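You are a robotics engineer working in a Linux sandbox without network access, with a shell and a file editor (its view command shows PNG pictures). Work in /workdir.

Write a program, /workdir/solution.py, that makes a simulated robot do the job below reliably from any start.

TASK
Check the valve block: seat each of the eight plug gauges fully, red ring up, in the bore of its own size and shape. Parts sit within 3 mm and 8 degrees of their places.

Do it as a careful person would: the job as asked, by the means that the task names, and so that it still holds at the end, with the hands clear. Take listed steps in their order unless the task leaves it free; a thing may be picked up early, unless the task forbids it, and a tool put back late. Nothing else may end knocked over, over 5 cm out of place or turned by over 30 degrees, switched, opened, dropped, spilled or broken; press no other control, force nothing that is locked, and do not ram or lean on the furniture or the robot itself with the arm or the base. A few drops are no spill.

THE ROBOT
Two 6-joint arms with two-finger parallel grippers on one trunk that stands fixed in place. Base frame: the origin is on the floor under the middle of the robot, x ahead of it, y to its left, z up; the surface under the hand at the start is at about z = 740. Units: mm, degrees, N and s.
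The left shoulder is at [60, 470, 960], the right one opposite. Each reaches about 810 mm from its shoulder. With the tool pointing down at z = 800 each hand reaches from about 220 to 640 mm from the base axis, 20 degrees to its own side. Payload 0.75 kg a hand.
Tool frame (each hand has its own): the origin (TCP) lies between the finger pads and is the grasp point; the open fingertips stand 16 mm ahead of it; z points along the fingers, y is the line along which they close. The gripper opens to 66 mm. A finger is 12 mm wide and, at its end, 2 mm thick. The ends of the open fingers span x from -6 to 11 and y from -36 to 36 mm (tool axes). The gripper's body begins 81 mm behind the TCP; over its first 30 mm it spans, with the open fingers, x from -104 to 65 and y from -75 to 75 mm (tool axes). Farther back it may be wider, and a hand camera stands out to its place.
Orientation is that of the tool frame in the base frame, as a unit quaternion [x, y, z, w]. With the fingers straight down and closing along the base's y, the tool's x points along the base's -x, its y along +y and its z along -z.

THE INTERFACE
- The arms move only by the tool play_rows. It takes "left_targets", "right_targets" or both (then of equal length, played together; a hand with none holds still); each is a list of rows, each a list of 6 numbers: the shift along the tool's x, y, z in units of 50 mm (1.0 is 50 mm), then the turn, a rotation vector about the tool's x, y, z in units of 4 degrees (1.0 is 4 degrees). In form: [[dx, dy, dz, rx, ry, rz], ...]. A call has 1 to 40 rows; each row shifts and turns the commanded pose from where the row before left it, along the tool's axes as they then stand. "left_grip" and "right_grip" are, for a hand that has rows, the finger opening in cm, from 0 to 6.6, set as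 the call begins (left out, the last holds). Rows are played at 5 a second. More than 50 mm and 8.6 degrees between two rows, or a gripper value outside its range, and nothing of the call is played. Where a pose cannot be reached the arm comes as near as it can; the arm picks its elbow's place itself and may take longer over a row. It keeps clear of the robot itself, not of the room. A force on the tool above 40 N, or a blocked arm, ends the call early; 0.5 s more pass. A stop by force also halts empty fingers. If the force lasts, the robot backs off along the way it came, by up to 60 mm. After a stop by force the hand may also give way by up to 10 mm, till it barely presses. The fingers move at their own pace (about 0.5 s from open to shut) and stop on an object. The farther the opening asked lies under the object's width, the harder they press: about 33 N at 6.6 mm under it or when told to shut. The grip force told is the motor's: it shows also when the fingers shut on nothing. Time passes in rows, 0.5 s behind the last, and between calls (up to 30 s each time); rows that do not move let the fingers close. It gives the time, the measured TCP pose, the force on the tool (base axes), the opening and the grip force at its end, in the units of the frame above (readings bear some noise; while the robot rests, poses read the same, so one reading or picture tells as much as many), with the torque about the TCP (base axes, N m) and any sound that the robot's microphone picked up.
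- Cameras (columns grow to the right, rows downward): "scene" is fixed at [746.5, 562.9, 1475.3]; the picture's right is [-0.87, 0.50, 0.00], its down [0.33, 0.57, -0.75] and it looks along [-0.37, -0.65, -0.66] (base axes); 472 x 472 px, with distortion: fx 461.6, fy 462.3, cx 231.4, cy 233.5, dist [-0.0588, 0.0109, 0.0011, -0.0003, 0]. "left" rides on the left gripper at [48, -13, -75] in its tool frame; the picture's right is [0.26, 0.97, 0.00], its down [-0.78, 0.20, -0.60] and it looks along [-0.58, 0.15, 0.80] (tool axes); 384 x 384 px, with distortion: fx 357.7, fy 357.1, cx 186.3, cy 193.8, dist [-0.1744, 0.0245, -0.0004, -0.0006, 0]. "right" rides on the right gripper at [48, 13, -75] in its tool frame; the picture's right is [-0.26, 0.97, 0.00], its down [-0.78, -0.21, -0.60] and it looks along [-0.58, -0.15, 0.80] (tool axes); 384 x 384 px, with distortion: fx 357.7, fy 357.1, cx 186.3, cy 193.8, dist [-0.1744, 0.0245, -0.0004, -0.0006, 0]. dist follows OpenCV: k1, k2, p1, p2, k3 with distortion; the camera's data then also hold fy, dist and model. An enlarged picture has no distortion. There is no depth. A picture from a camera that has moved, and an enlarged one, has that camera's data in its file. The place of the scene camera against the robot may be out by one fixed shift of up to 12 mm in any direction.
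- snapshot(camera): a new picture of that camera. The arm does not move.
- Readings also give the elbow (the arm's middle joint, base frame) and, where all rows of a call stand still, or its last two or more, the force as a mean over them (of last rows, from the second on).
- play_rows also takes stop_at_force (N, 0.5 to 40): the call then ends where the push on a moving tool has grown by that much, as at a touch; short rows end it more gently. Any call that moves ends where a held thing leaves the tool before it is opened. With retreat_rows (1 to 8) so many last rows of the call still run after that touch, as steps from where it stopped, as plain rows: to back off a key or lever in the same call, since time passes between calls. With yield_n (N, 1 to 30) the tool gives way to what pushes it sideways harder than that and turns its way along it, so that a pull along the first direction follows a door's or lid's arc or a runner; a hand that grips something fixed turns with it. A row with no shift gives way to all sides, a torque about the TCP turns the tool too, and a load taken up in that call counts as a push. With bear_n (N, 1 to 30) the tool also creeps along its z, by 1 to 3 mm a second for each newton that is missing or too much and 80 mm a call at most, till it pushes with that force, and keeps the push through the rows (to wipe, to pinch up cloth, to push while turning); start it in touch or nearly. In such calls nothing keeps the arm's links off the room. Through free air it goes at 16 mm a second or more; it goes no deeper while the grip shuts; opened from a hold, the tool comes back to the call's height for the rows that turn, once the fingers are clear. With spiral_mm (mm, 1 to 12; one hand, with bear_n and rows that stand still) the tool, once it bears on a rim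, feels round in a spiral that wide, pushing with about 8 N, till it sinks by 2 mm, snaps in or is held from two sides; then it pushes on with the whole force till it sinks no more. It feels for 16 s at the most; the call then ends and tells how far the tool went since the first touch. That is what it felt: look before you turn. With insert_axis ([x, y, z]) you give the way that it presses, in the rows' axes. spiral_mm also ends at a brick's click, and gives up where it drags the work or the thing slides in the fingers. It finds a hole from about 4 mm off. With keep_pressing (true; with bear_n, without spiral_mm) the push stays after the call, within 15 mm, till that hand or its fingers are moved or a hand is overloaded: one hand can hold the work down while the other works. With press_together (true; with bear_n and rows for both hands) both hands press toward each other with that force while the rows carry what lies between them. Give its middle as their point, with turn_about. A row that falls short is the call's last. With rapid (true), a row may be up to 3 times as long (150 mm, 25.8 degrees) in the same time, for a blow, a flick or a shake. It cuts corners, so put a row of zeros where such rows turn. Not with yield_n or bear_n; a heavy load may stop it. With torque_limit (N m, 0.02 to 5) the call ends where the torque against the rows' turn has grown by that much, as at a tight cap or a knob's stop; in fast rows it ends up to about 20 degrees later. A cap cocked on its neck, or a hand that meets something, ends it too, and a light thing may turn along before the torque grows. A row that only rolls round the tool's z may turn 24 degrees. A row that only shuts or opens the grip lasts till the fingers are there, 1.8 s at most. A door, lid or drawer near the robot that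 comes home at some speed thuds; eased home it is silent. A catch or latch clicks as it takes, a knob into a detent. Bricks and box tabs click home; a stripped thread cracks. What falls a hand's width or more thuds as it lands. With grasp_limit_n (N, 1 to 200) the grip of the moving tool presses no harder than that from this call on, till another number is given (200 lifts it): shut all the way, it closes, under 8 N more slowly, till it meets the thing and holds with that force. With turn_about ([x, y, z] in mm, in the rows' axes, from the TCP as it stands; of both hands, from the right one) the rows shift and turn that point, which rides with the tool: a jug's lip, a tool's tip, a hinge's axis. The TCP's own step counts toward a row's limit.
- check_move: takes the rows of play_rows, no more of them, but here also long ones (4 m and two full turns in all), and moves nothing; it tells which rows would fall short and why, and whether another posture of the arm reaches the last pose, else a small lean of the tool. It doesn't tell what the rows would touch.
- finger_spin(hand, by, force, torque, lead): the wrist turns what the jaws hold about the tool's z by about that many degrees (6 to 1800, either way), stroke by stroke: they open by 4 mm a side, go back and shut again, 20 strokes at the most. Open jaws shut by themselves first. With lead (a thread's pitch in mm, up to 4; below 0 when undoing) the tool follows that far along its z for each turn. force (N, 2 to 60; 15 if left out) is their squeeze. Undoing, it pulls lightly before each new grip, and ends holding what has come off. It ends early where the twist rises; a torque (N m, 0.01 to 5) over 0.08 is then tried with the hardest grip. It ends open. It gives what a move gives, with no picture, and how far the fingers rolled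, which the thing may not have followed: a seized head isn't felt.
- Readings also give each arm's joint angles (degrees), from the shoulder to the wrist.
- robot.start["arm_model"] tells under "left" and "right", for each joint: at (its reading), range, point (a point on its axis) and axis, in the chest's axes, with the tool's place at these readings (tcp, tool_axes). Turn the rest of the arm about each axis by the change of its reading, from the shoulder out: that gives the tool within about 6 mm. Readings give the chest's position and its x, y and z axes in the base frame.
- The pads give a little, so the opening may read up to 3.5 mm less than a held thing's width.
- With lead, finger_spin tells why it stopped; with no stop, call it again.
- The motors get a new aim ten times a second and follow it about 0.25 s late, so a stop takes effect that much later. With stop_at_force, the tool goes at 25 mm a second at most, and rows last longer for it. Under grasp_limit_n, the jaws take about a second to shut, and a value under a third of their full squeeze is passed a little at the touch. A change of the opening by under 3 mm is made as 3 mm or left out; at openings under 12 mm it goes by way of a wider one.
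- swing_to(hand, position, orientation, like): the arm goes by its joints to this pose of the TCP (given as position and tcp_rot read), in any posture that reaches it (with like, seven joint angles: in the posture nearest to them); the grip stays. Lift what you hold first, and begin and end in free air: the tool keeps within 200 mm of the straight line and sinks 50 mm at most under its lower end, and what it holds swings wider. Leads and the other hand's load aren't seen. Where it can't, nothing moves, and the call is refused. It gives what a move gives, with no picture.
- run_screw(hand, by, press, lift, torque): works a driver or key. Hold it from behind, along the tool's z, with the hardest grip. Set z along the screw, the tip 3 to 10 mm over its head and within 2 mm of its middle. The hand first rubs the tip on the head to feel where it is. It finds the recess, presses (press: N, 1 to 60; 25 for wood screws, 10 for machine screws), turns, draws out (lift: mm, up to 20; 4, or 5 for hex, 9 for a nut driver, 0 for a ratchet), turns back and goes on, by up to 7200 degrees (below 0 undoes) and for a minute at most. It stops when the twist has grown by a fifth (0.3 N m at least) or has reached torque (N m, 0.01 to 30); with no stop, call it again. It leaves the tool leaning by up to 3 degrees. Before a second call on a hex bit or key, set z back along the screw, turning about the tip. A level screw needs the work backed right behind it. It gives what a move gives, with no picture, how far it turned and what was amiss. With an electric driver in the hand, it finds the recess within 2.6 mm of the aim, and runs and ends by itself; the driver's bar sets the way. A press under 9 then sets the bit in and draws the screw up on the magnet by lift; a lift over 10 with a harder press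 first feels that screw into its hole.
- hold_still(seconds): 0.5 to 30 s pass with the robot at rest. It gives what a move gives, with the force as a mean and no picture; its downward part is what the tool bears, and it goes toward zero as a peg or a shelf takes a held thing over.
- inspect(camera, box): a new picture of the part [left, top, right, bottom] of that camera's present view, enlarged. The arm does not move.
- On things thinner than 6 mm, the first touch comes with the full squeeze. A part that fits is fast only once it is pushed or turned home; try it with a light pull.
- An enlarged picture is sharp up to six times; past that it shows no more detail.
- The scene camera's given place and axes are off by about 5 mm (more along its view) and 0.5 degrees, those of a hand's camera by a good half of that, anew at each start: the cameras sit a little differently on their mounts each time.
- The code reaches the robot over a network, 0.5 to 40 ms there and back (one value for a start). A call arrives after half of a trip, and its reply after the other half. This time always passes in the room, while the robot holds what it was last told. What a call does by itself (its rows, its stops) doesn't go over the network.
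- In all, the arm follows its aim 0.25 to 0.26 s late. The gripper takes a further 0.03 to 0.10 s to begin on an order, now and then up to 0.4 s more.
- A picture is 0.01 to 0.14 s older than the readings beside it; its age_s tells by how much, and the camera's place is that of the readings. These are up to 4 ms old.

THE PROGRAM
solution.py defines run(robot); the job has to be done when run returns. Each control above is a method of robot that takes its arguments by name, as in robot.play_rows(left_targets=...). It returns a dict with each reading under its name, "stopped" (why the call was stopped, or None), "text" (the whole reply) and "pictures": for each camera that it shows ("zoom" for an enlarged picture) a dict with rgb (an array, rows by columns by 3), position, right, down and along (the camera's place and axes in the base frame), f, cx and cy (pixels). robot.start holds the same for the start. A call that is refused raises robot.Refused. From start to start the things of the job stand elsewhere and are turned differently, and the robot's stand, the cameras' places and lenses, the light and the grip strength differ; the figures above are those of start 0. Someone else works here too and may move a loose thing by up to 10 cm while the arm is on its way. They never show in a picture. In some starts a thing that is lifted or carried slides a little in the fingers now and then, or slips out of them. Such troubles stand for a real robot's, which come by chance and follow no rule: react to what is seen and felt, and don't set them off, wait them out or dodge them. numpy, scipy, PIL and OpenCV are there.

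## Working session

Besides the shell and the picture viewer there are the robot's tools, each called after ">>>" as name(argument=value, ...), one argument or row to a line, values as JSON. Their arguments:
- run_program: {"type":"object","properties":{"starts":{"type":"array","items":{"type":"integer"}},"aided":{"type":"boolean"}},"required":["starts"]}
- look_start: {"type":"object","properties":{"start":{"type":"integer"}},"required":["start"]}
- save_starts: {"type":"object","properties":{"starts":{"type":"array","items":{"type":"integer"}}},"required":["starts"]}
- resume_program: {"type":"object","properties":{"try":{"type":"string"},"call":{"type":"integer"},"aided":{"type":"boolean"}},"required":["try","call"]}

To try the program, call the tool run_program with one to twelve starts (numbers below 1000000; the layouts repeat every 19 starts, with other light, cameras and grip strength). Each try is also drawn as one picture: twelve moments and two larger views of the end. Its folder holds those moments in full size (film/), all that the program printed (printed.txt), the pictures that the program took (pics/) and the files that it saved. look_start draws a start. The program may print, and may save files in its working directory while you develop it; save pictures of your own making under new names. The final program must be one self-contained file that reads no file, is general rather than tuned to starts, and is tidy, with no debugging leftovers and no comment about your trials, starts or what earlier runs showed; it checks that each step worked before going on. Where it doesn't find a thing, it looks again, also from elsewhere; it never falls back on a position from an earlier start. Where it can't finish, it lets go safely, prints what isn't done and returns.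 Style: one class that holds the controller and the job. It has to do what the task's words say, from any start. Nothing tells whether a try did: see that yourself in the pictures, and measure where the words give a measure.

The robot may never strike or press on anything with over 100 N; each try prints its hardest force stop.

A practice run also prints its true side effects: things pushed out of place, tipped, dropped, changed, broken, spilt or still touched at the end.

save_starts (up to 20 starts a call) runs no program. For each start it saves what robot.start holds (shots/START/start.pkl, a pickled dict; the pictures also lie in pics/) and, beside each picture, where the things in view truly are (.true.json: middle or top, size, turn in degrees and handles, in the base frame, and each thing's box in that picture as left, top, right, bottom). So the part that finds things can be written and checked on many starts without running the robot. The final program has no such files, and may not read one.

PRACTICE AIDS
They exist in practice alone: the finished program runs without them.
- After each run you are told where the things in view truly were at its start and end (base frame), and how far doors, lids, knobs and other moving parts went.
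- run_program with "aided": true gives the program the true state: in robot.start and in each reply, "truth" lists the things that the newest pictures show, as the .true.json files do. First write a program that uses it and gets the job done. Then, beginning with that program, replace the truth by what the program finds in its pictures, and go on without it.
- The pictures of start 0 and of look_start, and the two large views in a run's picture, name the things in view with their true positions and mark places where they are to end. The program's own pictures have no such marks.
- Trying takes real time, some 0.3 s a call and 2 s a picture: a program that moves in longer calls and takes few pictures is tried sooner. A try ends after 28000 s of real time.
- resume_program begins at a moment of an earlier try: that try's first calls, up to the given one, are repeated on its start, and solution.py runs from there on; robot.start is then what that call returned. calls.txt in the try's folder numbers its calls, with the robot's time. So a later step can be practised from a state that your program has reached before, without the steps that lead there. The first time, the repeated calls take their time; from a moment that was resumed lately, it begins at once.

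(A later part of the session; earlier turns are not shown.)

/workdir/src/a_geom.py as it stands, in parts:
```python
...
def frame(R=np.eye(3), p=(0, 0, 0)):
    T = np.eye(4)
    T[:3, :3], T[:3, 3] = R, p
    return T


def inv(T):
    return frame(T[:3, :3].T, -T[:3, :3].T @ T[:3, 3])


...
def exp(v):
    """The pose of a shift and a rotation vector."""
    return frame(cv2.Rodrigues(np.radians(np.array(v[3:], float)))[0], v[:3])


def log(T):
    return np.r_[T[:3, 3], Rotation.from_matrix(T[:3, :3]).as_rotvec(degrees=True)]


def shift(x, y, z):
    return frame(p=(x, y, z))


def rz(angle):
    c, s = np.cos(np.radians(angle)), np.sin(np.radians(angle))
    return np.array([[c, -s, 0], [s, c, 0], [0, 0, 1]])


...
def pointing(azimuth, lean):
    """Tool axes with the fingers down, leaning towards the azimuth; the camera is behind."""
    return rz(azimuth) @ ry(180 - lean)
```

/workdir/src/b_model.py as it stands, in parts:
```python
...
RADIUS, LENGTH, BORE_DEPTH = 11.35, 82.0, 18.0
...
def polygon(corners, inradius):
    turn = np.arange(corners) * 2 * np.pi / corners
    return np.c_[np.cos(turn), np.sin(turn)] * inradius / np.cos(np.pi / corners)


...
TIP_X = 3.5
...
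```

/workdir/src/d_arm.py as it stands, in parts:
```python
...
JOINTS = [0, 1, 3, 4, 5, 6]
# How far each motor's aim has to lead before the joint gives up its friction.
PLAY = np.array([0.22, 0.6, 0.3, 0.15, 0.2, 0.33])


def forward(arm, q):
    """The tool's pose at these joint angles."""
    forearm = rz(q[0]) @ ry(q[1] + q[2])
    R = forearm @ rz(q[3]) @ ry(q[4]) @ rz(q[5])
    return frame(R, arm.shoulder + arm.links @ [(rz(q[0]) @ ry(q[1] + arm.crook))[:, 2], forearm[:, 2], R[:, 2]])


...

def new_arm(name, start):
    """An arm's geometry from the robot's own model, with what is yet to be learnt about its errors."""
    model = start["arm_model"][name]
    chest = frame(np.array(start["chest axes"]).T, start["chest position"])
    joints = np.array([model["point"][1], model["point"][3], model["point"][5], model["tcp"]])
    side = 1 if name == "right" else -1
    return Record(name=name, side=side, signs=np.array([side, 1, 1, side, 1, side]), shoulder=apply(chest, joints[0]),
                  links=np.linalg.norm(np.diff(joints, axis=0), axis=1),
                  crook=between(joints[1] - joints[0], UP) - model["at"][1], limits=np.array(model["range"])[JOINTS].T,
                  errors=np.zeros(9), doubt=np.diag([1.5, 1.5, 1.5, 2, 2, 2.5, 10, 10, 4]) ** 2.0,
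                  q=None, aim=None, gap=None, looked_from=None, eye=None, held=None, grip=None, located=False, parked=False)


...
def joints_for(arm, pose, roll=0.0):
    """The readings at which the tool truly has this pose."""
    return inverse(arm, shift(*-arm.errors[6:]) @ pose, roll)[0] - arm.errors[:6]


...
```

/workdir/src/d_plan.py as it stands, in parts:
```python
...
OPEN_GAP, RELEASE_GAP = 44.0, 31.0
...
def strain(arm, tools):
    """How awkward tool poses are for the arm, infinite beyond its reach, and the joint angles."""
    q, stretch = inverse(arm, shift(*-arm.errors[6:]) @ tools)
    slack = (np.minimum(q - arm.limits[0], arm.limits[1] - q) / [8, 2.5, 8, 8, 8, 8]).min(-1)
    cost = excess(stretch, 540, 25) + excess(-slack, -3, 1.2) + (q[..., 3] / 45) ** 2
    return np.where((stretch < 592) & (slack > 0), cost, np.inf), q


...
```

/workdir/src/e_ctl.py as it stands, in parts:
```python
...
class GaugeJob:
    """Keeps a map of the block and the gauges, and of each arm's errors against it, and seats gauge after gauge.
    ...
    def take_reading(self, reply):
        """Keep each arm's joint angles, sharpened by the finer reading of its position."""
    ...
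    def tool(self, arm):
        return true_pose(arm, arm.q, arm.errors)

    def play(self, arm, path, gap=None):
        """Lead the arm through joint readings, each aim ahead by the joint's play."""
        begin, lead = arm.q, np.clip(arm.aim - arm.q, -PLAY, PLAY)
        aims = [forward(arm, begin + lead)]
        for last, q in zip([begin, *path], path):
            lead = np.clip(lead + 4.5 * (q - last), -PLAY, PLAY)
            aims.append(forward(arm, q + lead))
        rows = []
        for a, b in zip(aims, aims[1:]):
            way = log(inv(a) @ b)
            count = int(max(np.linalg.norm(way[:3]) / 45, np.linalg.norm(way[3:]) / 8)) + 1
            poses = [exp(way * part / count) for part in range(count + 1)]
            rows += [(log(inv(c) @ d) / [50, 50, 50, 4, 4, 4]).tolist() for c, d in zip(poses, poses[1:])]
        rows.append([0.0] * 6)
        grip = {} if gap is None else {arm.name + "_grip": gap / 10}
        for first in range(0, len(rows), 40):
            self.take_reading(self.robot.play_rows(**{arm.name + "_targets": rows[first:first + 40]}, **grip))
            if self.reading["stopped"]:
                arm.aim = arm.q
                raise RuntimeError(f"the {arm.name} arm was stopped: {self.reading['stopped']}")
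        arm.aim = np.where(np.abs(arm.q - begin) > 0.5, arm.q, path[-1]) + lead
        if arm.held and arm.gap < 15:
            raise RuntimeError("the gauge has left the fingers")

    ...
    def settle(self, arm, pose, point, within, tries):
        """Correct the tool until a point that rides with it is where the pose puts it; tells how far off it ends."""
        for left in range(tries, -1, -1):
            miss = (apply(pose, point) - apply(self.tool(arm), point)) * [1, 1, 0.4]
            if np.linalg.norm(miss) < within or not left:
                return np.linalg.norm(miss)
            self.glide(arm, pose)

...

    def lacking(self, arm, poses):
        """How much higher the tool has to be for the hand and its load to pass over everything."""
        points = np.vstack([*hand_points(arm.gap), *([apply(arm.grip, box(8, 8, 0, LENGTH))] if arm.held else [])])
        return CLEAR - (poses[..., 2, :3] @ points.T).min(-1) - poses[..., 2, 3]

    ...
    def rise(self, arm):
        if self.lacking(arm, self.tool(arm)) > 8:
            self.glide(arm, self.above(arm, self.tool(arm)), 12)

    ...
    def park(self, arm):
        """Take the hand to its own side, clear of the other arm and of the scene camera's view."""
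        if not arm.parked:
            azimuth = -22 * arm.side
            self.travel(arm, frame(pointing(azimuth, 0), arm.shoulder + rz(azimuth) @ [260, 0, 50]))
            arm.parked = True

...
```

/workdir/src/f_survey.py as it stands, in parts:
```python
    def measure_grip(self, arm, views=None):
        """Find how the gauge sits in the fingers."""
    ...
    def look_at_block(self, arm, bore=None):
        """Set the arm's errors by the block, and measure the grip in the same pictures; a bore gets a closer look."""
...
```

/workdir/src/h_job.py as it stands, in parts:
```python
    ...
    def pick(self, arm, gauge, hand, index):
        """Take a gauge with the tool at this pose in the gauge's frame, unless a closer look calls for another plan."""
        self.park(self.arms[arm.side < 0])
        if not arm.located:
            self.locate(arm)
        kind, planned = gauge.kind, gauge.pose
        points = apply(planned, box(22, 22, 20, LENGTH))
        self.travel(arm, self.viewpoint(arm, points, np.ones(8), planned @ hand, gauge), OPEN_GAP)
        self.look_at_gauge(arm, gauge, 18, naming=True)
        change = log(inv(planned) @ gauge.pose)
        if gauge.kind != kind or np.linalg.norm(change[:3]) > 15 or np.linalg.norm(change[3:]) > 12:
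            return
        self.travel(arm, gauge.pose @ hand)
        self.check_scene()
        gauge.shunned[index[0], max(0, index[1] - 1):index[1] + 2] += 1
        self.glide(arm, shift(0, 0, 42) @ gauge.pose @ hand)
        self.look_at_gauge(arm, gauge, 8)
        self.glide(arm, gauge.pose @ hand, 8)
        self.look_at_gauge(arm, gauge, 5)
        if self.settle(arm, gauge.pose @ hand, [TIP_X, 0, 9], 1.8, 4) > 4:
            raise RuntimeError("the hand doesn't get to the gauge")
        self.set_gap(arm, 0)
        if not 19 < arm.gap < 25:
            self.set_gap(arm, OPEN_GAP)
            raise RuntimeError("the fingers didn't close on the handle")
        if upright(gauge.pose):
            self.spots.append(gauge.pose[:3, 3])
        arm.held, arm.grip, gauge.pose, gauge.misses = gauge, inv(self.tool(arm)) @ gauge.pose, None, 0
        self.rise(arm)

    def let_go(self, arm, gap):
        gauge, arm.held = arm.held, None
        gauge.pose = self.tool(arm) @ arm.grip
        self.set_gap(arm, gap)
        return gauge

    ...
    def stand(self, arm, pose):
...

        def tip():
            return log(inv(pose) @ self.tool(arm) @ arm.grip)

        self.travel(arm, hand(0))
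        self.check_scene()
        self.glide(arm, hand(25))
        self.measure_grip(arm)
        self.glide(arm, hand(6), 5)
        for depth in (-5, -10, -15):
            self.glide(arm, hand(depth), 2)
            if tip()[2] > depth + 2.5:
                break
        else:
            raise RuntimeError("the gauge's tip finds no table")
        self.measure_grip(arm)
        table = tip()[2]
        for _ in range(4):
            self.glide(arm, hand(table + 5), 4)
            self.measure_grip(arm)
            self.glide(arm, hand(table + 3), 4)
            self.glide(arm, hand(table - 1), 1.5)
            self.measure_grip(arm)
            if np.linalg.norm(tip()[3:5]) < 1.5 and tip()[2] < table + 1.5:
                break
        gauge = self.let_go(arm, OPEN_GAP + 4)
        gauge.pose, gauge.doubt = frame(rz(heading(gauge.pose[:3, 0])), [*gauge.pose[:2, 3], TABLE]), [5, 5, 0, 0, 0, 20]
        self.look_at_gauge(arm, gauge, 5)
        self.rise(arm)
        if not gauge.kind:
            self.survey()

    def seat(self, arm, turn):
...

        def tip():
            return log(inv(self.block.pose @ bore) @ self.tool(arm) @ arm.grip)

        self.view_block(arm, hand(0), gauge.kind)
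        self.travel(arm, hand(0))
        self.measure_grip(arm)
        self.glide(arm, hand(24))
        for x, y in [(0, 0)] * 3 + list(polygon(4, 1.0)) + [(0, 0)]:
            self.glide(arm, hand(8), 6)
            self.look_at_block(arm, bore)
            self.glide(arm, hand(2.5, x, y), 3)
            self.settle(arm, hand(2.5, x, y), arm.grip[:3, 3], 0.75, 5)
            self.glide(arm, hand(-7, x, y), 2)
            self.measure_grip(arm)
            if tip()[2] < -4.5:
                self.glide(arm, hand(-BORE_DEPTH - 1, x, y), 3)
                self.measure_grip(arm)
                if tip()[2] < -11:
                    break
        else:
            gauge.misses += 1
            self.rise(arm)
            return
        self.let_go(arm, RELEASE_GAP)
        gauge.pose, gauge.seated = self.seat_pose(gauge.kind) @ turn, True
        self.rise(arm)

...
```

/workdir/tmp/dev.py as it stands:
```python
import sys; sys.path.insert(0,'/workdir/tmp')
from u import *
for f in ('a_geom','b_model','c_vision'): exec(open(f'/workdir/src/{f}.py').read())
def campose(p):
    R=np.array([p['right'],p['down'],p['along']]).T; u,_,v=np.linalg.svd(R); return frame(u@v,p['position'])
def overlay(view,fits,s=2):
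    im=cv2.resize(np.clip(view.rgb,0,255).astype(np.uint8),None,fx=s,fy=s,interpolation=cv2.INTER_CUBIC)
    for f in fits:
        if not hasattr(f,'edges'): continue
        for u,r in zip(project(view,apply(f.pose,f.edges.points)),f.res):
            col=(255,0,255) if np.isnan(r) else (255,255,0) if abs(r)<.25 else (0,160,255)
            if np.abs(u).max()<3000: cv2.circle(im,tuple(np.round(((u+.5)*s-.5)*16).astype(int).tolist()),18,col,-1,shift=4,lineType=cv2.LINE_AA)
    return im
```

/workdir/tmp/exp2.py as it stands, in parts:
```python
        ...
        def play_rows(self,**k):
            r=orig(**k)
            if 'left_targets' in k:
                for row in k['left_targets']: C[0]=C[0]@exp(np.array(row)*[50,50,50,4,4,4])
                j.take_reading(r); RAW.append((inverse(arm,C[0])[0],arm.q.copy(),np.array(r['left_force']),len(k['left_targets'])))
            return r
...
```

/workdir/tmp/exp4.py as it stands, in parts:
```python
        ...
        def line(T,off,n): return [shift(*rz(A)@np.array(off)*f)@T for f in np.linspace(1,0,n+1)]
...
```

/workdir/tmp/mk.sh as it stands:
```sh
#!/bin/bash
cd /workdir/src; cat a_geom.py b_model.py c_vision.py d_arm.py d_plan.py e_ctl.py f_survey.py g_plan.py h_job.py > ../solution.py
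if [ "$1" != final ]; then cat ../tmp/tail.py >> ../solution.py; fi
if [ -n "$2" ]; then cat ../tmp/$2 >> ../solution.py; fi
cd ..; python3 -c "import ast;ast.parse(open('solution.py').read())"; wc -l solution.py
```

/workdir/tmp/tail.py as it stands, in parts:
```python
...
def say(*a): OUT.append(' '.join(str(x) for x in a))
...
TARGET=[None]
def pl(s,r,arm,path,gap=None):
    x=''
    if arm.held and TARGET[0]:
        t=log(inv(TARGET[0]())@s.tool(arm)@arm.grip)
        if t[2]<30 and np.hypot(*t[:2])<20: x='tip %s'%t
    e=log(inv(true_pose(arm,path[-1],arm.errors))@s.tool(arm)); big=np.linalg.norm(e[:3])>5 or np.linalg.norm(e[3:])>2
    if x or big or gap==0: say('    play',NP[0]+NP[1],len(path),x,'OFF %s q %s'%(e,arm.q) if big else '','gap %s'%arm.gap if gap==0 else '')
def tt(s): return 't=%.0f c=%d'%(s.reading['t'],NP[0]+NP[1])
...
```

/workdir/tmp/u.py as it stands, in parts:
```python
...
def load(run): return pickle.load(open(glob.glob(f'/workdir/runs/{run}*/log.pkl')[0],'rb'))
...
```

```bash
cd /workdir && head -5 runs/021_start15/printed.txt; cat > tmp/exp5.py <<'E'
def run(robot):
    j=J[0]=GaugeJob(robot); D=[]; rng=np.random.default_rng(0)
    for arm in j.arms:
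        j.park(j.arms[arm.side<0]); C=None; h=arm.name
        def go(path,zeros=1):
            nonlocal C
            rows=[]
            for q in path: T=forward(arm,q); rows.append((log(inv(C)@T)/[50,50,50,4,4,4]).tolist()); C=T
            j.take_reading(robot.play_rows(**{h+'_targets':rows+[[0.]*6]*zeros}))
        n=0
        while n<22:
            A=rng.uniform(15,65)*arm.side; rad=rng.uniform(300,730); P=frame(pointing(A+rng.normal()*12,rng.uniform(0,55))@rz(rng.uniform(-100,100)*(n%2)),arm.shoulder+rz(A)@[rad,0,0]); P[2,3]=rng.uniform(890,950)
            c,q0=strain(arm,P[None]); q0=q0[0]
            if c[0]>2.5: continue
            n+=1; C=forward(arm,q0)
            try: j.take_reading(robot.swing_to(hand=h,position=C[:3,3].tolist(),orientation=Rotation.from_matrix(C[:3,:3]).as_quat().tolist()))
            except robot.Refused as e: print(e); continue
            R=[]
            for s in([1,1,1,1,1,1],[-1,-1,-1,-1,-1,-1],[1,1,-1,1,-1,1],[-1,-1,1,-1,1,-1]):
                d=np.array(s)*[1.2,2.2,1.5,1.5,1.5,1.5]; go([q0-d/2,q0-d,q0-d,q0-d/2,q0]); R.append(arm.q-q0)
            D.append((h,q0,np.array(R)))
        arm.aim=arm.q; arm.parked=False
    pickle.dump((D,vars(arm)),open('log.pkl','wb'))
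E
tmp/mk.sh dev exp5.py; cat > tmp/c2.py <<'E'
from dev import *
exec(open('../src/d_arm.py').read())
for run in sys.argv[1:]:
  D,a=load(run); arm=Record(**a)
  for h in('left','right'):
    Q=np.array([d[1] for d in D if d[0]==h]); R=np.array([d[2] for d in D if d[0]==h]); S=np.array([[1,1,1,1,1,1],[-1]*6,[1,1,-1,1,-1,1],[-1,-1,1,-1,1,-1]])
    mid=R.mean(1); play=-(R*S).mean(1)
    F=np.array([[np.sin(np.radians(q[1]+arm.crook)),np.sin(np.radians(q[1]+q[2])),(rz(-q[0])@forward(arm,q)[:3,2])[0],(rz(-q[0])@forward(arm,q)[:3,0])[0],1] for q in Q])
    print(run,h,'play',play.mean(0),play.std(0),'mid',mid.mean(0),mid.std(0))
    for k,cols in((1,[0,1,2]),(2,[1,2]),(4,[2])):
        w=np.linalg.lstsq(F[:,cols],mid[:,k],rcond=None)[0]; p=np.polyfit(F[:,cols]@w,play[:,k],1)
        print('  ',k,w,'res %.2f'%(mid[:,k]-F[:,cols]@w).std(),'play vs sag',p,'res %.2f'%(play[:,k]-np.polyval(p,F[:,cols]@w)).std())
E
```

```text
far v1.5    mean [ -1.3   2.4 -10.8  -0.    1.1   0. ] sd [1.87 0.35 2.23 0.13 0.26 0.14] [0.07 0.41 0.54 0.18 0.17 0.17]
far v3.5    mean [  0.4   2.4 -14.9  -0.    1.3   0. ] sd [1.1  0.38 3.85 0.08 0.37 0.16] [0.05 0.36 0.28 0.11 0.27 0.22]
far v14     mean [  0.3   2.4 -15.9  -0.    1.4  -0. ] sd [0.84 0.4  3.05 0.08 0.28 0.15] [0.06 0.29 0.18 0.12 0.16 0.2 ]
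far v30     mean [  1.4   2.5 -11.5  -0.    1.1   0.1] sd [0.53 0.4  0.97 0.1  0.13 0.16] [0.06 0.13 0.23 0.13 0.21 0.16]
far out4    mean [ -3.7   2.8 -16.2  -0.1   1.7   0.1] sd [0.53 0.42 0.5  0.11 0.16 0.15] [0.06 0.17 0.28 0.15 0.25 0.22]
1325 solution.py
```

>>> run_program(
  starts=[15,7],
  aided=true,
)

```text
start 15: the program ran to its end; ended at 399 s after 223 calls; force stops 0; side effects: none; picture: runs/022_start15/film.png
truly, at the start (base frame, mm): square plug gauge middle [545.0, 162.0, 781.0], turned -93.0 degrees; small round plug gauge middle [625.0, 190.0, 781.0], turned 82.0 degrees; triangle plug gauge middle [325.0, 2.0, 781.0], turned -72.0 degrees; large round plug gauge middle [350.0, 141.0, 781.0], turned -178.0 degrees; medium round plug gauge middle [347.0, 58.0, 781.0], turned -31.0 degrees; flat plug gauge middle [291.0, -67.0, 781.0], turned -121.0 degrees; hexagon plug gauge middle [640.0, 120.0, 781.0], turned 100.0 degrees; half round plug gauge middle [500.0, -122.0, 781.0], turned -66.0 degrees; gauge holder middle [458.0, 243.0, 748.0], turned -90.0 degrees; gauge holder middle [458.0, -67.0, 748.0], turned -90.0 degrees; brown mailer right inner wall middle [390.0, 470.0, 741.0], turned to 0.0 degrees (shut 90.0, open 0.0); valve block middle [448.0, 88.0, 753.0], turned -90.0 degrees; brown mailer right wall top middle [390.0, 497.0, 741.0], turned to 0.0 degrees (shut 90.0, open 0.0); gauge block case middle [553.0, 428.0, 752.0], turned -4.0 degrees; brown mailer right outer wall middle [390.0, 525.0, 741.0], turned to -0.0 degrees (shut 90.0, open 0.0); brown mailer right front ear middle [314.0, 531.0, 741.0], turned to -0.0 degrees (shut 90.0, open 0.0)
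truly, at the end (base frame, mm): square plug gauge middle [545.0, 162.0, 781.0], turned -93.0 degrees; small round plug gauge middle [625.0, 190.0, 781.0], turned 82.0 degrees; triangle plug gauge middle [325.0, 2.0, 781.0], turned -72.0 degrees; large round plug gauge middle [350.0, 141.0, 781.0], turned -178.0 degrees; medium round plug gauge middle [347.0, 58.0, 781.0], turned -31.0 degrees; flat plug gauge middle [291.0, -67.0, 781.0], turned -121.0 degrees; hexagon plug gauge middle [640.0, 120.0, 781.0], turned 100.0 degrees; half round plug gauge middle [500.0, -122.0, 781.0], turned -66.0 degrees; gauge holder middle [458.0, -67.0, 748.0], turned -90.0 degrees; brown mailer right front ear middle [314.0, 531.0, 741.0], turned to -0.0 degrees (shut 90.0, open 0.0); brown mailer front wall middle [313.0, 638.0, 741.0], turned to 0.0 degrees (shut 90.0, open 0.0); brown mailer right outer wall middle [390.0, 525.0, 741.0], turned to -0.0 degrees (shut 90.0, open 0.0); brown mailer middle [390.0, 638.0, 741.0], turned -90.0 degrees; brown mailer right wall top middle [390.0, 497.0, 741.0], turned to 0.0 degrees (shut 90.0, open 0.0); brown mailer right inner wall middle [390.0, 470.0, 741.0], turned to 0.0 degrees (shut 90.0, open 0.0); brown mailer right back ear middle [465.0, 531.0, 741.0], turned to 0.0 degrees (shut 90.0, open 0.0)
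truly, parts that move: brown mailer right inner wall turns from 90 (shut) to 0 (open) degrees: 0 at the start, 0 to 0 on the way, 0 at the end; brown mailer right wall top turns from 90 (shut) to 0 (open) degrees: 0 at the start, 0 to 0 on the way, 0 at the end; brown mailer right outer wall turns from 90 (shut) to 0 (open) degrees: -0 at the start, -0 to -0 on the way, -0 at the end; brown mailer right front ear turns from 90 (shut) to 0 (open) degrees: -0 at the start, -0 to -0 on the way, -0 at the end; brown mailer right back ear turns from 90 (shut) to 0 (open) degrees: 0 at the start, 0 to 0 on the way, 0 at the end; brown mailer right lid wing turns from 90 (shut) to 0 (open) degrees: 0 at the start, 0 to 0 on the way, 0 at the end; brown mailer front wall turns from 90 (shut) to 0 (open) degrees: 0 at the start, 0 to 0 on the way, 0 at the end; brown mailer back wall turns from 90 (shut) to 0 (open) degrees: -0 at the start, -0 to -0 on the way, -0 at the end

start 7: the program ran to its end; ended at 404 s after 223 calls; force stops 0; side effects: none; picture: runs/022_start7/film.png
truly, at the start (base frame, mm): square plug gauge middle [474.0, 140.0, 781.0], turned 128.0 degrees; small round plug gauge middle [671.0, -17.0, 781.0], turned -18.0 degrees; triangle plug gauge middle [686.0, -180.0, 781.0], turned 45.0 degrees; large round plug gauge middle [373.0, 133.0, 781.0], turned 7.0 degrees; medium round plug gauge middle [585.0, -199.0, 781.0], turned 58.0 degrees; flat plug gauge middle [363.0, -42.0, 781.0], turned -120.0 degrees; hexagon plug gauge middle [352.0, -228.0, 781.0], turned 92.0 degrees; half round plug gauge middle [361.0, -161.0, 781.0], turned 123.0 degrees; gauge holder middle [508.0, 43.0, 748.0], turned -90.0 degrees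; valve block middle [498.0, -112.0, 753.0], turned -90.0 degrees; gauge holder middle [508.0, -267.0, 748.0], turned -90.0 degrees; brown mailer right inner wall middle [440.0, 270.0, 741.0], turned to 0.0 degrees (shut 90.0, open 0.0); brown mailer right wall top middle [440.0, 297.0, 741.0], turned to 0.0 degrees (shut 90.0, open 0.0); brown mailer right front ear middle [364.0, 330.0, 741.0], turned to -0.0 degrees (shut 90.0, open 0.0); brown mailer right outer wall middle [440.0, 325.0, 741.0], turned to -0.0 degrees (shut 90.0, open 0.0); gauge block case middle [603.0, 228.0, 752.0], turned -4.0 degrees
truly, at the end (base frame, mm): square plug gauge middle [474.0, 140.0, 781.0], turned 128.0 degrees; small round plug gauge middle [671.0, -17.0, 781.0], turned -18.0 degrees; triangle plug gauge middle [686.0, -180.0, 781.0], turned 45.0 degrees; large round plug gauge middle [373.0, 133.0, 781.0], turned 7.0 degrees; medium round plug gauge middle [585.0, -199.0, 781.0], turned 58.0 degrees; flat plug gauge middle [363.0, -42.0, 781.0], turned -120.0 degrees; hexagon plug gauge middle [352.0, -228.0, 781.0], turned 92.0 degrees; half round plug gauge middle [361.0, -161.0, 781.0], turned 123.0 degrees; gauge holder middle [508.0, -267.0, 748.0], turned -90.0 degrees; valve block middle [498.0, -112.0, 753.0], turned -90.0 degrees; brown mailer left front ear middle [364.0, 546.0, 741.0], turned to -0.0 degrees (shut 90.0, open 0.0); brown mailer left wall top middle [440.0, 579.0, 741.0], turned to 0.0 degrees (shut 90.0, open 0.0); brown mailer left outer wall middle [440.0, 551.0, 741.0], turned to -0.0 degrees (shut 90.0, open 0.0); brown mailer front wall middle [363.0, 438.0, 741.0], turned to 0.0 degrees (shut 90.0, open 0.0); brown mailer left inner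 wall middle [440.0, 606.0, 741.0], turned to 0.0 degrees (shut 90.0, open 0.0); brown mailer middle [440.0, 438.0, 741.0], turned -90.0 degrees
truly, parts that move: brown mailer right inner wall turns from 90 (shut) to 0 (open) degrees: 0 at the start, 0 to 0 on the way, 0 at the end; brown mailer right wall top turns from 90 (shut) to 0 (open) degrees: 0 at the start, 0 to 0 on the way, 0 at the end; brown mailer right front ear turns from 90 (shut) to 0 (open) degrees: -0 at the start, -0 to -0 on the way, -0 at the end; brown mailer right outer wall turns from 90 (shut) to 0 (open) degrees: -0 at the start, -0 to -0 on the way, -0 at the end; brown mailer right back ear turns from 90 (shut) to 0 (open) degrees: 0 at the start, 0 to 0 on the way, 0 at the end; brown mailer front wall turns from 90 (shut) to 0 (open) degrees: 0 at the start, 0 to 0 on the way, 0 at the end; brown mailer right lid wing turns from 90 (shut) to 0 (open) degrees: 0 at the start, 0 to 0 on the way, 0 at the end; brown mailer back wall turns from 90 (shut) to 0 (open) degrees: -0 at the start, -0 to -0 on the way, -0 at the end
```

```bash
cd /workdir/tmp && python3 c2.py 022_start15 022_start7
```

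```text
022_start15 left play [0.23 0.65 0.42 0.13 0.1  0.16] [0.06 0.15 0.06 0.21 0.1  0.29] mid [-0.    0.99  0.56  0.    0.12  0.06] [0.04 0.28 0.1  0.27 0.12 0.25]
   1 [0.87 0.63 0.15] res 0.06 play vs sag [0.55 0.1 ] res 0.03
   2 [0.59 0.09] res 0.08 play vs sag [-0.58  0.74] res 0.05
   4 [0.25] res 0.11 play vs sag [0.11 0.09] res 0.10
022_start15 right play [0.21 0.66 0.42 0.11 0.13 0.19] [0.05 0.16 0.1  0.29 0.11 0.29] mid [ 0.01  1.02  0.53 -0.05  0.18 -0.03] [0.05 0.3  0.11 0.18 0.16 0.18]
   1 [0.86 0.73 0.02] res 0.05 play vs sag [0.52 0.13] res 0.05
   2 [0.48 0.22] res 0.10 play vs sag [0.1  0.37] res 0.10
   4 [0.35] res 0.16 play vs sag [0.7  0.02] res 0.10
022_start7 left play [0.3  0.65 0.43 0.05 0.14 0.28] [0.05 0.16 0.15 0.23 0.09 0.23] mid [-0.01  1.02  0.53  0.01  0.12  0.05] [0.06 0.29 0.12 0.26 0.16 0.2 ]
   1 [0.86 0.65 0.19] res 0.07 play vs sag [0.51 0.12] res 0.08
   2 [0.55 0.09] res 0.13 play vs sag [-0.32  0.6 ] res 0.15
   4 [0.27] res 0.14 play vs sag [-0.2   0.17] res 0.09
022_start7 right play [0.19 0.63 0.47 0.02 0.13 0.31] [0.07 0.17 0.14 0.32 0.12 0.22] mid [-0.03  0.98  0.57 -0.01  0.15 -0.06] [0.06 0.35 0.17 0.23 0.15 0.21]
   1 [1.02 0.58 0.09] res 0.11 play vs sag [0.48 0.16] res 0.07
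   2 [0.56 0.16] res 0.17 play vs sag [-0.95  1.01] res 0.14
   4 [0.31] res 0.15 play vs sag [-0.15  0.15] res 0.12
```

```bash
cd /workdir && python3 - <<'E'
p='src/d_arm.py'; s=open(p).read()
s=s.replace('''# How far each motor's aim has to lead before the joint gives up its friction.
PLAY = np.array([0.22, 0.6, 0.3, 0.15, 0.2, 0.33])
''','')
s=s.replace('''def new_arm(''','''def droop(arm, q):
    """How far the arm's weight pulls each joint past its command."""
    upper, lower = np.sin(np.radians([q[1] + arm.crook, q[1] + q[2]]))
    hand = forward(arm, q)[:3, 2] @ rz(q[0])[:, 0]
    return np.array([0, 0.88 * upper + 0.65 * lower + 0.12 * hand, 0.55 * lower + 0.13 * hand, 0, 0.3 * hand, 0])


def stiction(arm, q):
    """How far each motor's aim has to lead before the joint gives up its friction."""
    return np.array([0.23, 0.13 + 0.52 * abs(droop(arm, q)[1]), 0.43, 0.11, 0.13, 0.26])


def new_arm(''')
open(p,'w').write(s)
p='src/e_ctl.py'; s=open(p).read()
a=s.index('    def play(self'); b=s.index('    def lacking(')
s=s[:a]+'''    def play(self, arm, path, gap=None, trust=None):
        """Lead the arm through joint readings, each motor's aim ahead by its joint's stiction.

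        Where a joint has run freely, its reading at the end shows where its aim stands; trust is the weight given to that.
        """
        begin, lead, aims = arm.q, arm.aim - arm.q, [arm.aim]
        for last, q in zip([begin, *path], path):
            limit = stiction(arm, q)
            lead = np.clip(np.clip(lead, -limit, limit) + 5 * (q - last), -limit, limit)
            aims.append(q + lead)
        commands, rows = [forward(arm, aim - droop(arm, aim)) for aim in aims], []
        for a, b in zip(commands, commands[1:]):
            way = log(inv(a) @ b)
            count = int(max(np.linalg.norm(way[:3]) / 45, np.linalg.norm(way[3:]) / 8)) + 1
            poses = [exp(way * part / count) for part in range(count + 1)]
            rows += [(log(inv(c) @ d) / [50, 50, 50, 4, 4, 4]).tolist() for c, d in zip(poses, poses[1:])]
        rows.append([0.0] * 6)
        grip = {} if gap is None else {arm.name + "_grip": gap / 10}
        for first in range(0, len(rows), 40):
            self.take_reading(self.robot.play_rows(**{arm.name + "_targets": rows[first:first + 40]}, **grip))
            if self.reading["stopped"]:
                arm.aim = arm.q
                raise RuntimeError(f"the {arm.name} arm was stopped: {self.reading['stopped']}")
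        arm.aim = aims[-1] + (arm.q - path[-1]) * (np.abs(arm.q - begin) > 0.4 if trust is None else trust)
        if arm.held and arm.gap < 15:
            raise RuntimeError("the gauge has left the fingers")

    def glide(self, arm, pose, step=20, trust=None):
        """Go to a pose in a straight line."""
        start, path = self.tool(arm), [arm.q]
        way = log(inv(start) @ pose)
        steps = int(max(np.linalg.norm(way[:3]) / step, np.linalg.norm(way[3:]) / 4)) + 1
        for part in np.arange(1, steps + 1) / steps:
            path.append(joints_for(arm, start @ exp(way * part), path[-1][3]))
        self.play(arm, path[1:], trust=trust)

    def stroke(self, arm, pose):
        """Lift a little and come down on a pose with every joint's friction taken up from one side, which repeats closely."""
        top, middle, goal = (joints_for(arm, shift(0, 0, height) @ pose, arm.q[3]) for height in (11, 5.5, 0))
        behind = top - np.where(goal - top > -0.03, 1, -1) * [0.25, 0.3, 0.35, 0.4, 0.4, 0.5]
        self.play(arm, [top, behind, behind, top, top, middle, goal], trust=0.85)

    def push(self, arm, depth):
        """Go straight down from where the tool is, into what may stop it."""
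        self.glide(arm, shift(0, 0, -depth) @ self.tool(arm), 4, trust=0)

    def set_gap(self, arm, gap):
        self.play(arm, [arm.q] * 5, gap, trust=0)

'''+s[b:]
open(p,'w').write(s)
p='src/h_job.py'; s=open(p).read()
s=s.replace('''        if self.settle(arm, gauge.pose @ hand, [TIP_X, 0, 9], 1.8, 4) > 4:
            raise RuntimeError("the hand doesn't get to the gauge")
''','''        for strokes in range(4):
            miss = np.linalg.norm((self.tool(arm) - gauge.pose @ hand)[:3, 3] * [1, 1, 0.6])
            if miss < 1.8 + 0.5 * strokes:
                break
            self.stroke(arm, gauge.pose @ hand)
        else:
            raise RuntimeError("the hand doesn't get to the gauge")
''')
a=s.index('        self.glide(arm, hand(6), 5)'); b=s.index('        gauge = self.let_go(arm, OPEN_GAP + 4)')
s=s[:a]+'''        self.stroke(arm, hand(7))
        for depth in (-4, -9, -14):
            self.glide(arm, hand(depth), 3, trust=0)
            if tip()[2] > depth + 2.5:
                break
        else:
            raise RuntimeError("the gauge's tip finds no table")
        self.measure_grip(arm)
        table = tip()[2]
        for _ in range(4):
            self.stroke(arm, hand(table + 2.5))
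            self.measure_grip(arm)
            self.push(arm, tip()[2] - table + 1)
            self.measure_grip(arm)
            if np.linalg.norm(tip()[3:5]) < 1.5 and tip()[2] < table + 1.2:
                break
'''+s[b:]
a=s.index('        for x, y in [(0, 0)] * 3'); b=s.index('        self.let_go(arm, RELEASE_GAP)')
s=s[:a]+'''        self.stroke(arm, hand(7))
        for x, y in [(0, 0)] * 2 + list(polygon(4, 0.8)):
            self.look_at_block(arm, bore)
            for strokes in range(4):
                self.stroke(arm, hand(2.5, x, y))
                if np.hypot(*(tip()[:2] - [x, y])) < 0.7 and tip()[2] < 4.5:
                    break
            self.push(arm, tip()[2] + 5)
            self.measure_grip(arm)
            if tip()[2] < -2.5:
                self.glide(arm, hand(-BORE_DEPTH - 1, x, y), 3, trust=0)
                self.measure_grip(arm)
                if tip()[2] < -11:
                    break
            self.glide(arm, shift(0, 0, 7 - tip()[2]) @ self.tool(arm), 5, trust=0)
        else:
            gauge.misses += 1
            self.rise(arm)
            return
'''+s[b:]
open(p,'w').write(s)
p='tmp/tail.py'; s=open(p).read()
s=s.replace("def pl(s,r,arm,path,gap=None):","def pl(s,r,arm,path,gap=None,trust=None):").replace("say('    play',NP[0]+NP[1],len(path),","say('    play',NP[0]+NP[1],len(path),{None:'free',0:'push',.85:'stroke'}[trust],")
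open(p,'w').write(s)
E
tmp/mk.sh
cat > tmp/sum.py <<'E'
import sys,glob,re
for f in sorted(glob.glob(f'/workdir/runs/{sys.argv[1]}*/trace.txt')):
    out=[];L=open(f).read().split('\n'); i=0
    for i,l in enumerate(L):
        if l.startswith('PICK'): w=re.match(r'PICK (.*) (left|right) lean (\S+)',l); out.append('| %s%s%s'%(w[1][:3],w[2][0].upper(),w[3]))
        elif l.startswith('SEAT') or l.startswith('STAND'):
            k=i+1
            while k<len(L) and L[k].startswith(' '): k+=1
            B=L[i:k]; out.append('%s%d/%d%s'%('s' if l[1]=='E' else 'T',sum('stroke' in b for b in B),sum('look_at_block' in b for b in B)-1 if l[1]=='E' else 0,'X' if any('HELD STILL' in b for b in B) else ''))
        elif l.startswith('!!') or l.startswith('END') or 'WRONG' in l or l.startswith('Trace'): out.append('['+l[:110]+']')
        elif l.startswith('SURVEY'): out.append('SV')
    print(f.split('/')[-2],' '.join(out))
E
```

```text
1324 solution.py
```

>>> run_program(
  starts=[15,7,5],
  aided=true,
)

```text
start 15: the program ran to its end; ended at 411 s after 414 calls; force stops 0; side effects: none; picture: runs/023_start15/film.png
truly, at the start (base frame, mm): square plug gauge middle [545.0, 162.0, 781.0], turned -93.0 degrees; small round plug gauge middle [625.0, 190.0, 781.0], turned 82.0 degrees; triangle plug gauge middle [325.0, 2.0, 781.0], turned -72.0 degrees; large round plug gauge middle [350.0, 141.0, 781.0], turned -178.0 degrees; medium round plug gauge middle [347.0, 58.0, 781.0], turned -31.0 degrees; flat plug gauge middle [291.0, -67.0, 781.0], turned -121.0 degrees; hexagon plug gauge middle [640.0, 120.0, 781.0], turned 100.0 degrees; half round plug gauge middle [500.0, -122.0, 781.0], turned -66.0 degrees; gauge holder middle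 [458.0, 243.0, 748.0], turned -90.0 degrees; gauge holder middle [458.0, -67.0, 748.0], turned -90.0 degrees; brown mailer right inner wall middle [390.0, 470.0, 741.0], turned to 0.0 degrees (shut 90.0, open 0.0); valve block middle [448.0, 88.0, 753.0], turned -90.0 degrees; brown mailer right wall top middle [390.0, 497.0, 741.0], turned to 0.0 degrees (shut 90.0, open 0.0); gauge block case middle [553.0, 428.0, 752.0], turned -4.0 degrees; brown mailer right outer wall middle [390.0, 525.0, 741.0], turned to -0.0 degrees (shut 90.0, open 0.0); brown mailer right front ear middle [314.0, 531.0, 741.0], turned to -0.0 degrees (shut 90.0, open 0.0)
truly, at the end (base frame, mm): square plug gauge middle [471.0, 19.0, 789.0], turned -150.0 degrees; small round plug gauge middle [425.0, 65.0, 789.0], turned 49.0 degrees; triangle plug gauge middle [471.0, 157.0, 789.0], turned -50.0 degrees; large round plug gauge middle [425.0, 157.0, 789.0], turned -163.0 degrees; medium round plug gauge middle [471.0, 65.0, 789.0], turned -21.0 degrees; flat plug gauge middle [425.0, 111.0, 789.0], turned 145.0 degrees; hexagon plug gauge middle [425.0, 19.0, 789.0], turned 110.0 degrees; half round plug gauge middle [471.0, 111.0, 789.0], turned 55.0 degrees; brown mailer right front ear middle [314.0, 531.0, 741.0], turned to -0.0 degrees (shut 90.0, open 0.0); brown mailer front wall middle [313.0, 638.0, 741.0], turned to 0.0 degrees (shut 90.0, open 0.0); brown mailer right outer wall middle [390.0, 525.0, 741.0], turned to -0.0 degrees (shut 90.0, open 0.0); brown mailer right wall top middle [390.0, 497.0, 741.0], turned to 0.0 degrees (shut 90.0, open 0.0); brown mailer middle [390.0, 638.0, 741.0], turned -90.0 degrees; brown mailer right inner wall middle [390.0, 470.0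, 741.0], turned to 0.0 degrees (shut 90.0, open 0.0); brown mailer right back ear middle [465.0, 531.0, 741.0], turned to 0.0 degrees (shut 90.0, open 0.0); brown mailer back wall middle [467.0, 638.0, 741.0], turned to -0.0 degrees (shut 90.0, open 0.0)
truly, parts that move: brown mailer right inner wall turns from 90 (shut) to 0 (open) degrees: 0 at the start, 0 to 0 on the way, 0 at the end; brown mailer right wall top turns from 90 (shut) to 0 (open) degrees: 0 at the start, 0 to 0 on the way, 0 at the end; brown mailer right outer wall turns from 90 (shut) to 0 (open) degrees: -0 at the start, -0 to -0 on the way, -0 at the end; brown mailer right front ear turns from 90 (shut) to 0 (open) degrees: -0 at the start, -0 to -0 on the way, -0 at the end; brown mailer front wall turns from 90 (shut) to 0 (open) degrees: 0 at the start, 0 to 0 on the way, 0 at the end; brown mailer right back ear turns from 90 (shut) to 0 (open) degrees: 0 at the start, 0 to 0 on the way, 0 at the end; brown mailer left front ear turns from 90 (shut) to 0 (open) degrees: -0 at the start, -0 to -0 on the way, -0 at the end; brown mailer back wall turns from 90 (shut) to 0 (open) degrees: -0 at the start, -0 to -0 on the way, -0 at the end
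All eight gauges are seated.
END t=411 c=414 pictures 224 cpu 30

start 7: the program ran to its end; ended at 539 s after 474 calls; force stops 0; side effects: none; picture: runs/023_start7/film.png
truly, at the start (base frame, mm): square plug gauge middle [474.0, 140.0, 781.0], turned 128.0 degrees; small round plug gauge middle [671.0, -17.0, 781.0], turned -18.0 degrees; triangle plug gauge middle [686.0, -180.0, 781.0], turned 45.0 degrees; large round plug gauge middle [373.0, 133.0, 781.0], turned 7.0 degrees; medium round plug gauge middle [585.0, -199.0, 781.0], turned 58.0 degrees; flat plug gauge middle [363.0, -42.0, 781.0], turned -120.0 degrees; hexagon plug gauge middle [352.0, -228.0, 781.0], turned 92.0 degrees; half round plug gauge middle [361.0, -161.0, 781.0], turned 123.0 degrees; gauge holder middle [508.0, 43.0, 748.0], turned -90.0 degrees; valve block middle [498.0, -112.0, 753.0], turned -90.0 degrees; gauge holder middle [508.0, -267.0, 748.0], turned -90.0 degrees; brown mailer right inner wall middle [440.0, 270.0, 741.0], turned to 0.0 degrees (shut 90.0, open 0.0); brown mailer right wall top middle [440.0, 297.0, 741.0], turned to 0.0 degrees (shut 90.0, open 0.0); brown mailer right front ear middle [364.0, 330.0, 741.0], turned to -0.0 degrees (shut 90.0, open 0.0); brown mailer right outer wall middle [440.0, 325.0, 741.0], turned to -0.0 degrees (shut 90.0, open 0.0); gauge block case middle [603.0, 228.0, 752.0], turned -4.0 degrees
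truly, at the end (base frame, mm): square plug gauge middle [521.0, -181.0, 789.0], turned 120.0 degrees; small round plug gauge middle [475.0, -135.0, 789.0], turned -14.0 degrees; triangle plug gauge middle [521.0, -43.0, 789.0], turned 70.0 degrees; large round plug gauge middle [475.0, -43.0, 789.0], turned -14.0 degrees; medium round plug gauge middle [521.0, -135.0, 789.0], turned 69.0 degrees; flat plug gauge middle [475.0, -89.0, 789.0], turned 145.0 degrees; hexagon plug gauge middle [475.0, -181.0, 789.0], turned 170.0 degrees; half round plug gauge middle [521.0, -89.0, 789.0], turned 55.0 degrees; brown mailer left front ear middle [364.0, 546.0, 741.0], turned to -0.0 degrees (shut 90.0, open 0.0); brown mailer left wall top middle [440.0, 579.0, 741.0], turned to 0.0 degrees (shut 90.0, open 0.0); brown mailer left outer wall middle [440.0, 551.0, 741.0], turned to -0.0 degrees (shut 90.0, open 0.0); brown mailer front wall middle [363.0, 438.0, 741.0], turned to 0.0 degrees (shut 90.0, open 0.0); brown mailer left inner wall middle [440.0, 606.0, 741.0], turned to 0.0 degrees (shut 90.0, open 0.0); brown mailer middle [440.0, 438.0, 741.0], turned -90.0 degrees; brown mailer left back ear middle [516.0, 546.0, 741.0], turned to 0.0 degrees (shut 90.0, open 0.0); brown mailer right front ear middle [364.0, 330.0, 741.0], turned to -0.0 degrees (shut 90.0, open 0.0)
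truly, parts that move: brown mailer right inner wall turns from 90 (shut) to 0 (open) degrees: 0 at the start, 0 to 0 on the way, 0 at the end; brown mailer right wall top turns from 90 (shut) to 0 (open) degrees: 0 at the start, 0 to 0 on the way, 0 at the end; brown mailer right front ear turns from 90 (shut) to 0 (open) degrees: -0 at the start, -0 to -0 on the way, -0 at the end; brown mailer right outer wall turns from 90 (shut) to 0 (open) degrees: -0 at the start, -0 to -0 on the way, -0 at the end; brown mailer left front ear turns from 90 (shut) to 0 (open) degrees: -0 at the start, -0 to -0 on the way, -0 at the end; brown mailer left wall top turns from 90 (shut) to 0 (open) degrees: 0 at the start, 0 to 0 on the way, 0 at the end; brown mailer left outer wall turns from 90 (shut) to 0 (open) degrees: -0 at the start, -0 to -0 on the way, -0 at the end; brown mailer front wall turns from 90 (shut) to 0 (open) degrees: 0 at the start, 0 to 0 on the way, 0 at the end
Looking again: the right arm was stopped: stopped in row 5 (right hand): the held thing left the tool; the commanded pose is now the measured one
All eight gauges are seated.
END t=539 c=474 pictures 245 cpu 50

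start 5: the program ran to its end; ended at 510 s after 450 calls; force stops 0; side effects: none; picture: runs/023_start5/film.png
truly, at the start (base frame, mm): square plug gauge middle [570.0, 81.0, 781.0], turned 32.0 degrees; small round plug gauge middle [311.0, -100.0, 781.0], turned -91.0 degrees; triangle plug gauge middle [319.0, 67.0, 781.0], turned -86.0 degrees; large round plug gauge middle [657.0, 10.0, 781.0], turned 13.0 degrees; medium round plug gauge middle [280.0, -141.0, 781.0], turned -168.0 degrees; flat plug gauge middle [628.0, -270.0, 781.0], turned -53.0 degrees; hexagon plug gauge middle [472.0, -377.0, 781.0], turned -11.0 degrees; half round plug gauge middle [557.0, -172.0, 781.0], turned -146.0 degrees; gauge holder middle [458.0, -317.0, 748.0], turned -90.0 degrees; valve block middle [448.0, -162.0, 753.0], turned -90.0 degrees; gauge holder middle [458.0, -7.0, 748.0], turned -90.0 degrees; brown mailer right inner wall middle [390.0, 220.0, 741.0], turned to 0.0 degrees (shut 90.0, open 0.0); brown mailer right wall top middle [390.0, 247.0, 741.0], turned to 0.0 degrees (shut 90.0, open 0.0); brown mailer right front ear middle [314.0, 280.0, 741.0], turned to -0.0 degrees (shut 90.0, open 0.0); brown mailer right outer wall middle [390.0, 275.0, 741.0], turned to -0.0 degrees (shut 90.0, open 0.0); gauge block case middle [553.0, 178.0, 752.0], turned -4.0 degrees
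truly, at the end (base frame, mm): square plug gauge middle [471.0, -231.0, 789.0], turned 30.0 degrees; small round plug gauge middle [425.0, -185.0, 789.0], turned -111.0 degrees; triangle plug gauge middle [471.0, -93.0, 789.0], turned -50.0 degrees; large round plug gauge middle [425.0, -93.0, 789.0], turned -76.0 degrees; medium round plug gauge middle [471.0, -185.0, 789.0], turned 87.0 degrees; flat plug gauge middle [425.0, -139.0, 789.0], turned -35.0 degrees; hexagon plug gauge middle [425.0, -231.0, 789.0], turned -70.0 degrees; half round plug gauge middle [471.0, -139.0, 789.0], turned 54.0 degrees; brown mailer front wall middle [313.0, 388.0, 741.0], turned to 0.0 degrees (shut 90.0, open 0.0); brown mailer middle [390.0, 388.0, 741.0], turned -90.0 degrees; brown mailer back wall middle [467.0, 388.0, 741.0], turned to -0.0 degrees (shut 90.0, open 0.0); brown mailer right front ear middle [314.0, 280.0, 741.0], turned to -0.0 degrees (shut 90.0, open 0.0); gauge holder middle [458.0, -317.0, 748.0], turned -90.0 degrees; brown mailer lid middle [542.0, 388.0, 741.0], turned to -0.0 degrees (shut 90.0, open 0.0); brown mailer right outer wall middle [390.0, 275.0, 741.0], turned to -0.0 degrees (shut 90.0, open 0.0); brown mailer right back ear middle [466.0, 280.0, 741.0], turned to 0.0 degrees (shut 90.0, open 0.0)
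truly, parts that move: brown mailer right inner wall turns from 90 (shut) to 0 (open) degrees: 0 at the start, 0 to 0 on the way, 0 at the end; brown mailer right wall top turns from 90 (shut) to 0 (open) degrees: 0 at the start, 0 to 0 on the way, 0 at the end; brown mailer right front ear turns from 90 (shut) to 0 (open) degrees: -0 at the start, -0 to -0 on the way, -0 at the end; brown mailer right outer wall turns from 90 (shut) to 0 (open) degrees: -0 at the start, -0 to -0 on the way, -0 at the end; brown mailer front wall turns from 90 (shut) to 0 (open) degrees: 0 at the start, 0 to 0 on the way, 0 at the end; brown mailer back wall turns from 90 (shut) to 0 (open) degrees: -0 at the start, -0 to -0 on the way, -0 at the end; brown mailer lid turns from 90 (shut) to 0 (open) degrees: -0 at the start, -0 to -0 on the way, -0 at the end; brown mailer right back ear turns from 90 (shut) to 0 (open) degrees: 0 at the start, 0 to 0 on the way, 0 at the end
Looking again: the right arm was stopped: stopped in row 6 (right hand): the held thing left the tool; the commanded pose is now the measured one
Looking again: the block isn't where it was
Looking again: the block isn't where it was
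All eight gauges are seated.
END t=510 c=450 pictures 247 cpu 48
```

```bash
cd /workdir; python3 tmp/sum.py 023
```

```text
023_start15 SV | squL20 s4/3 | medL20 s16/6 | hexL30 s8/4 | flaL20 s3/1 | triL10 s5/2 | larL15 s3/1 | smaL25 s3/2 | halR25 T2/0 | halL5 s2/2 [END t=411 c=414 pictures 224 cpu 30]
023_start5 SV | halR20 [!! play the right arm was stopped: stopped in row 6 (right hand): the held thing left the tool; the commanded ] SV | halR10 s2/1 | flaR20 s2/1 | triR20 s6/3 | medR0 s5/1 | smaR15 s5/1 | hexR0 s5/1 | squL37 [!! look_at_block the block isn't where it was] SV | squL37 [!! look_at_block the block isn't where it was] SV | squL37 T2/0 | squR0 s8/2 | larL58 T2/0 | larR0 s5/1 [END t=510 c=450 pictures 247 cpu 48]
023_start7 SV | triR45 T2/0 | triR25 s13/4 | halR20 s3/2 | medR20 | medR20 | medR20 s2/1 | flaR15 s2/1 | hexR0 [!! play the right arm was stopped: stopped in row 5 (right hand): the held thing left the tool; the commanded ] SV | hexR0 s6/3 | larL25 T2/0 | larR20 s2/1 | squL10 T2/0 | squR10 s2/2 | smaR65 T2/0 | smaR20 s5/2 [END t=539 c=474 pictures 245 cpu 50]
```

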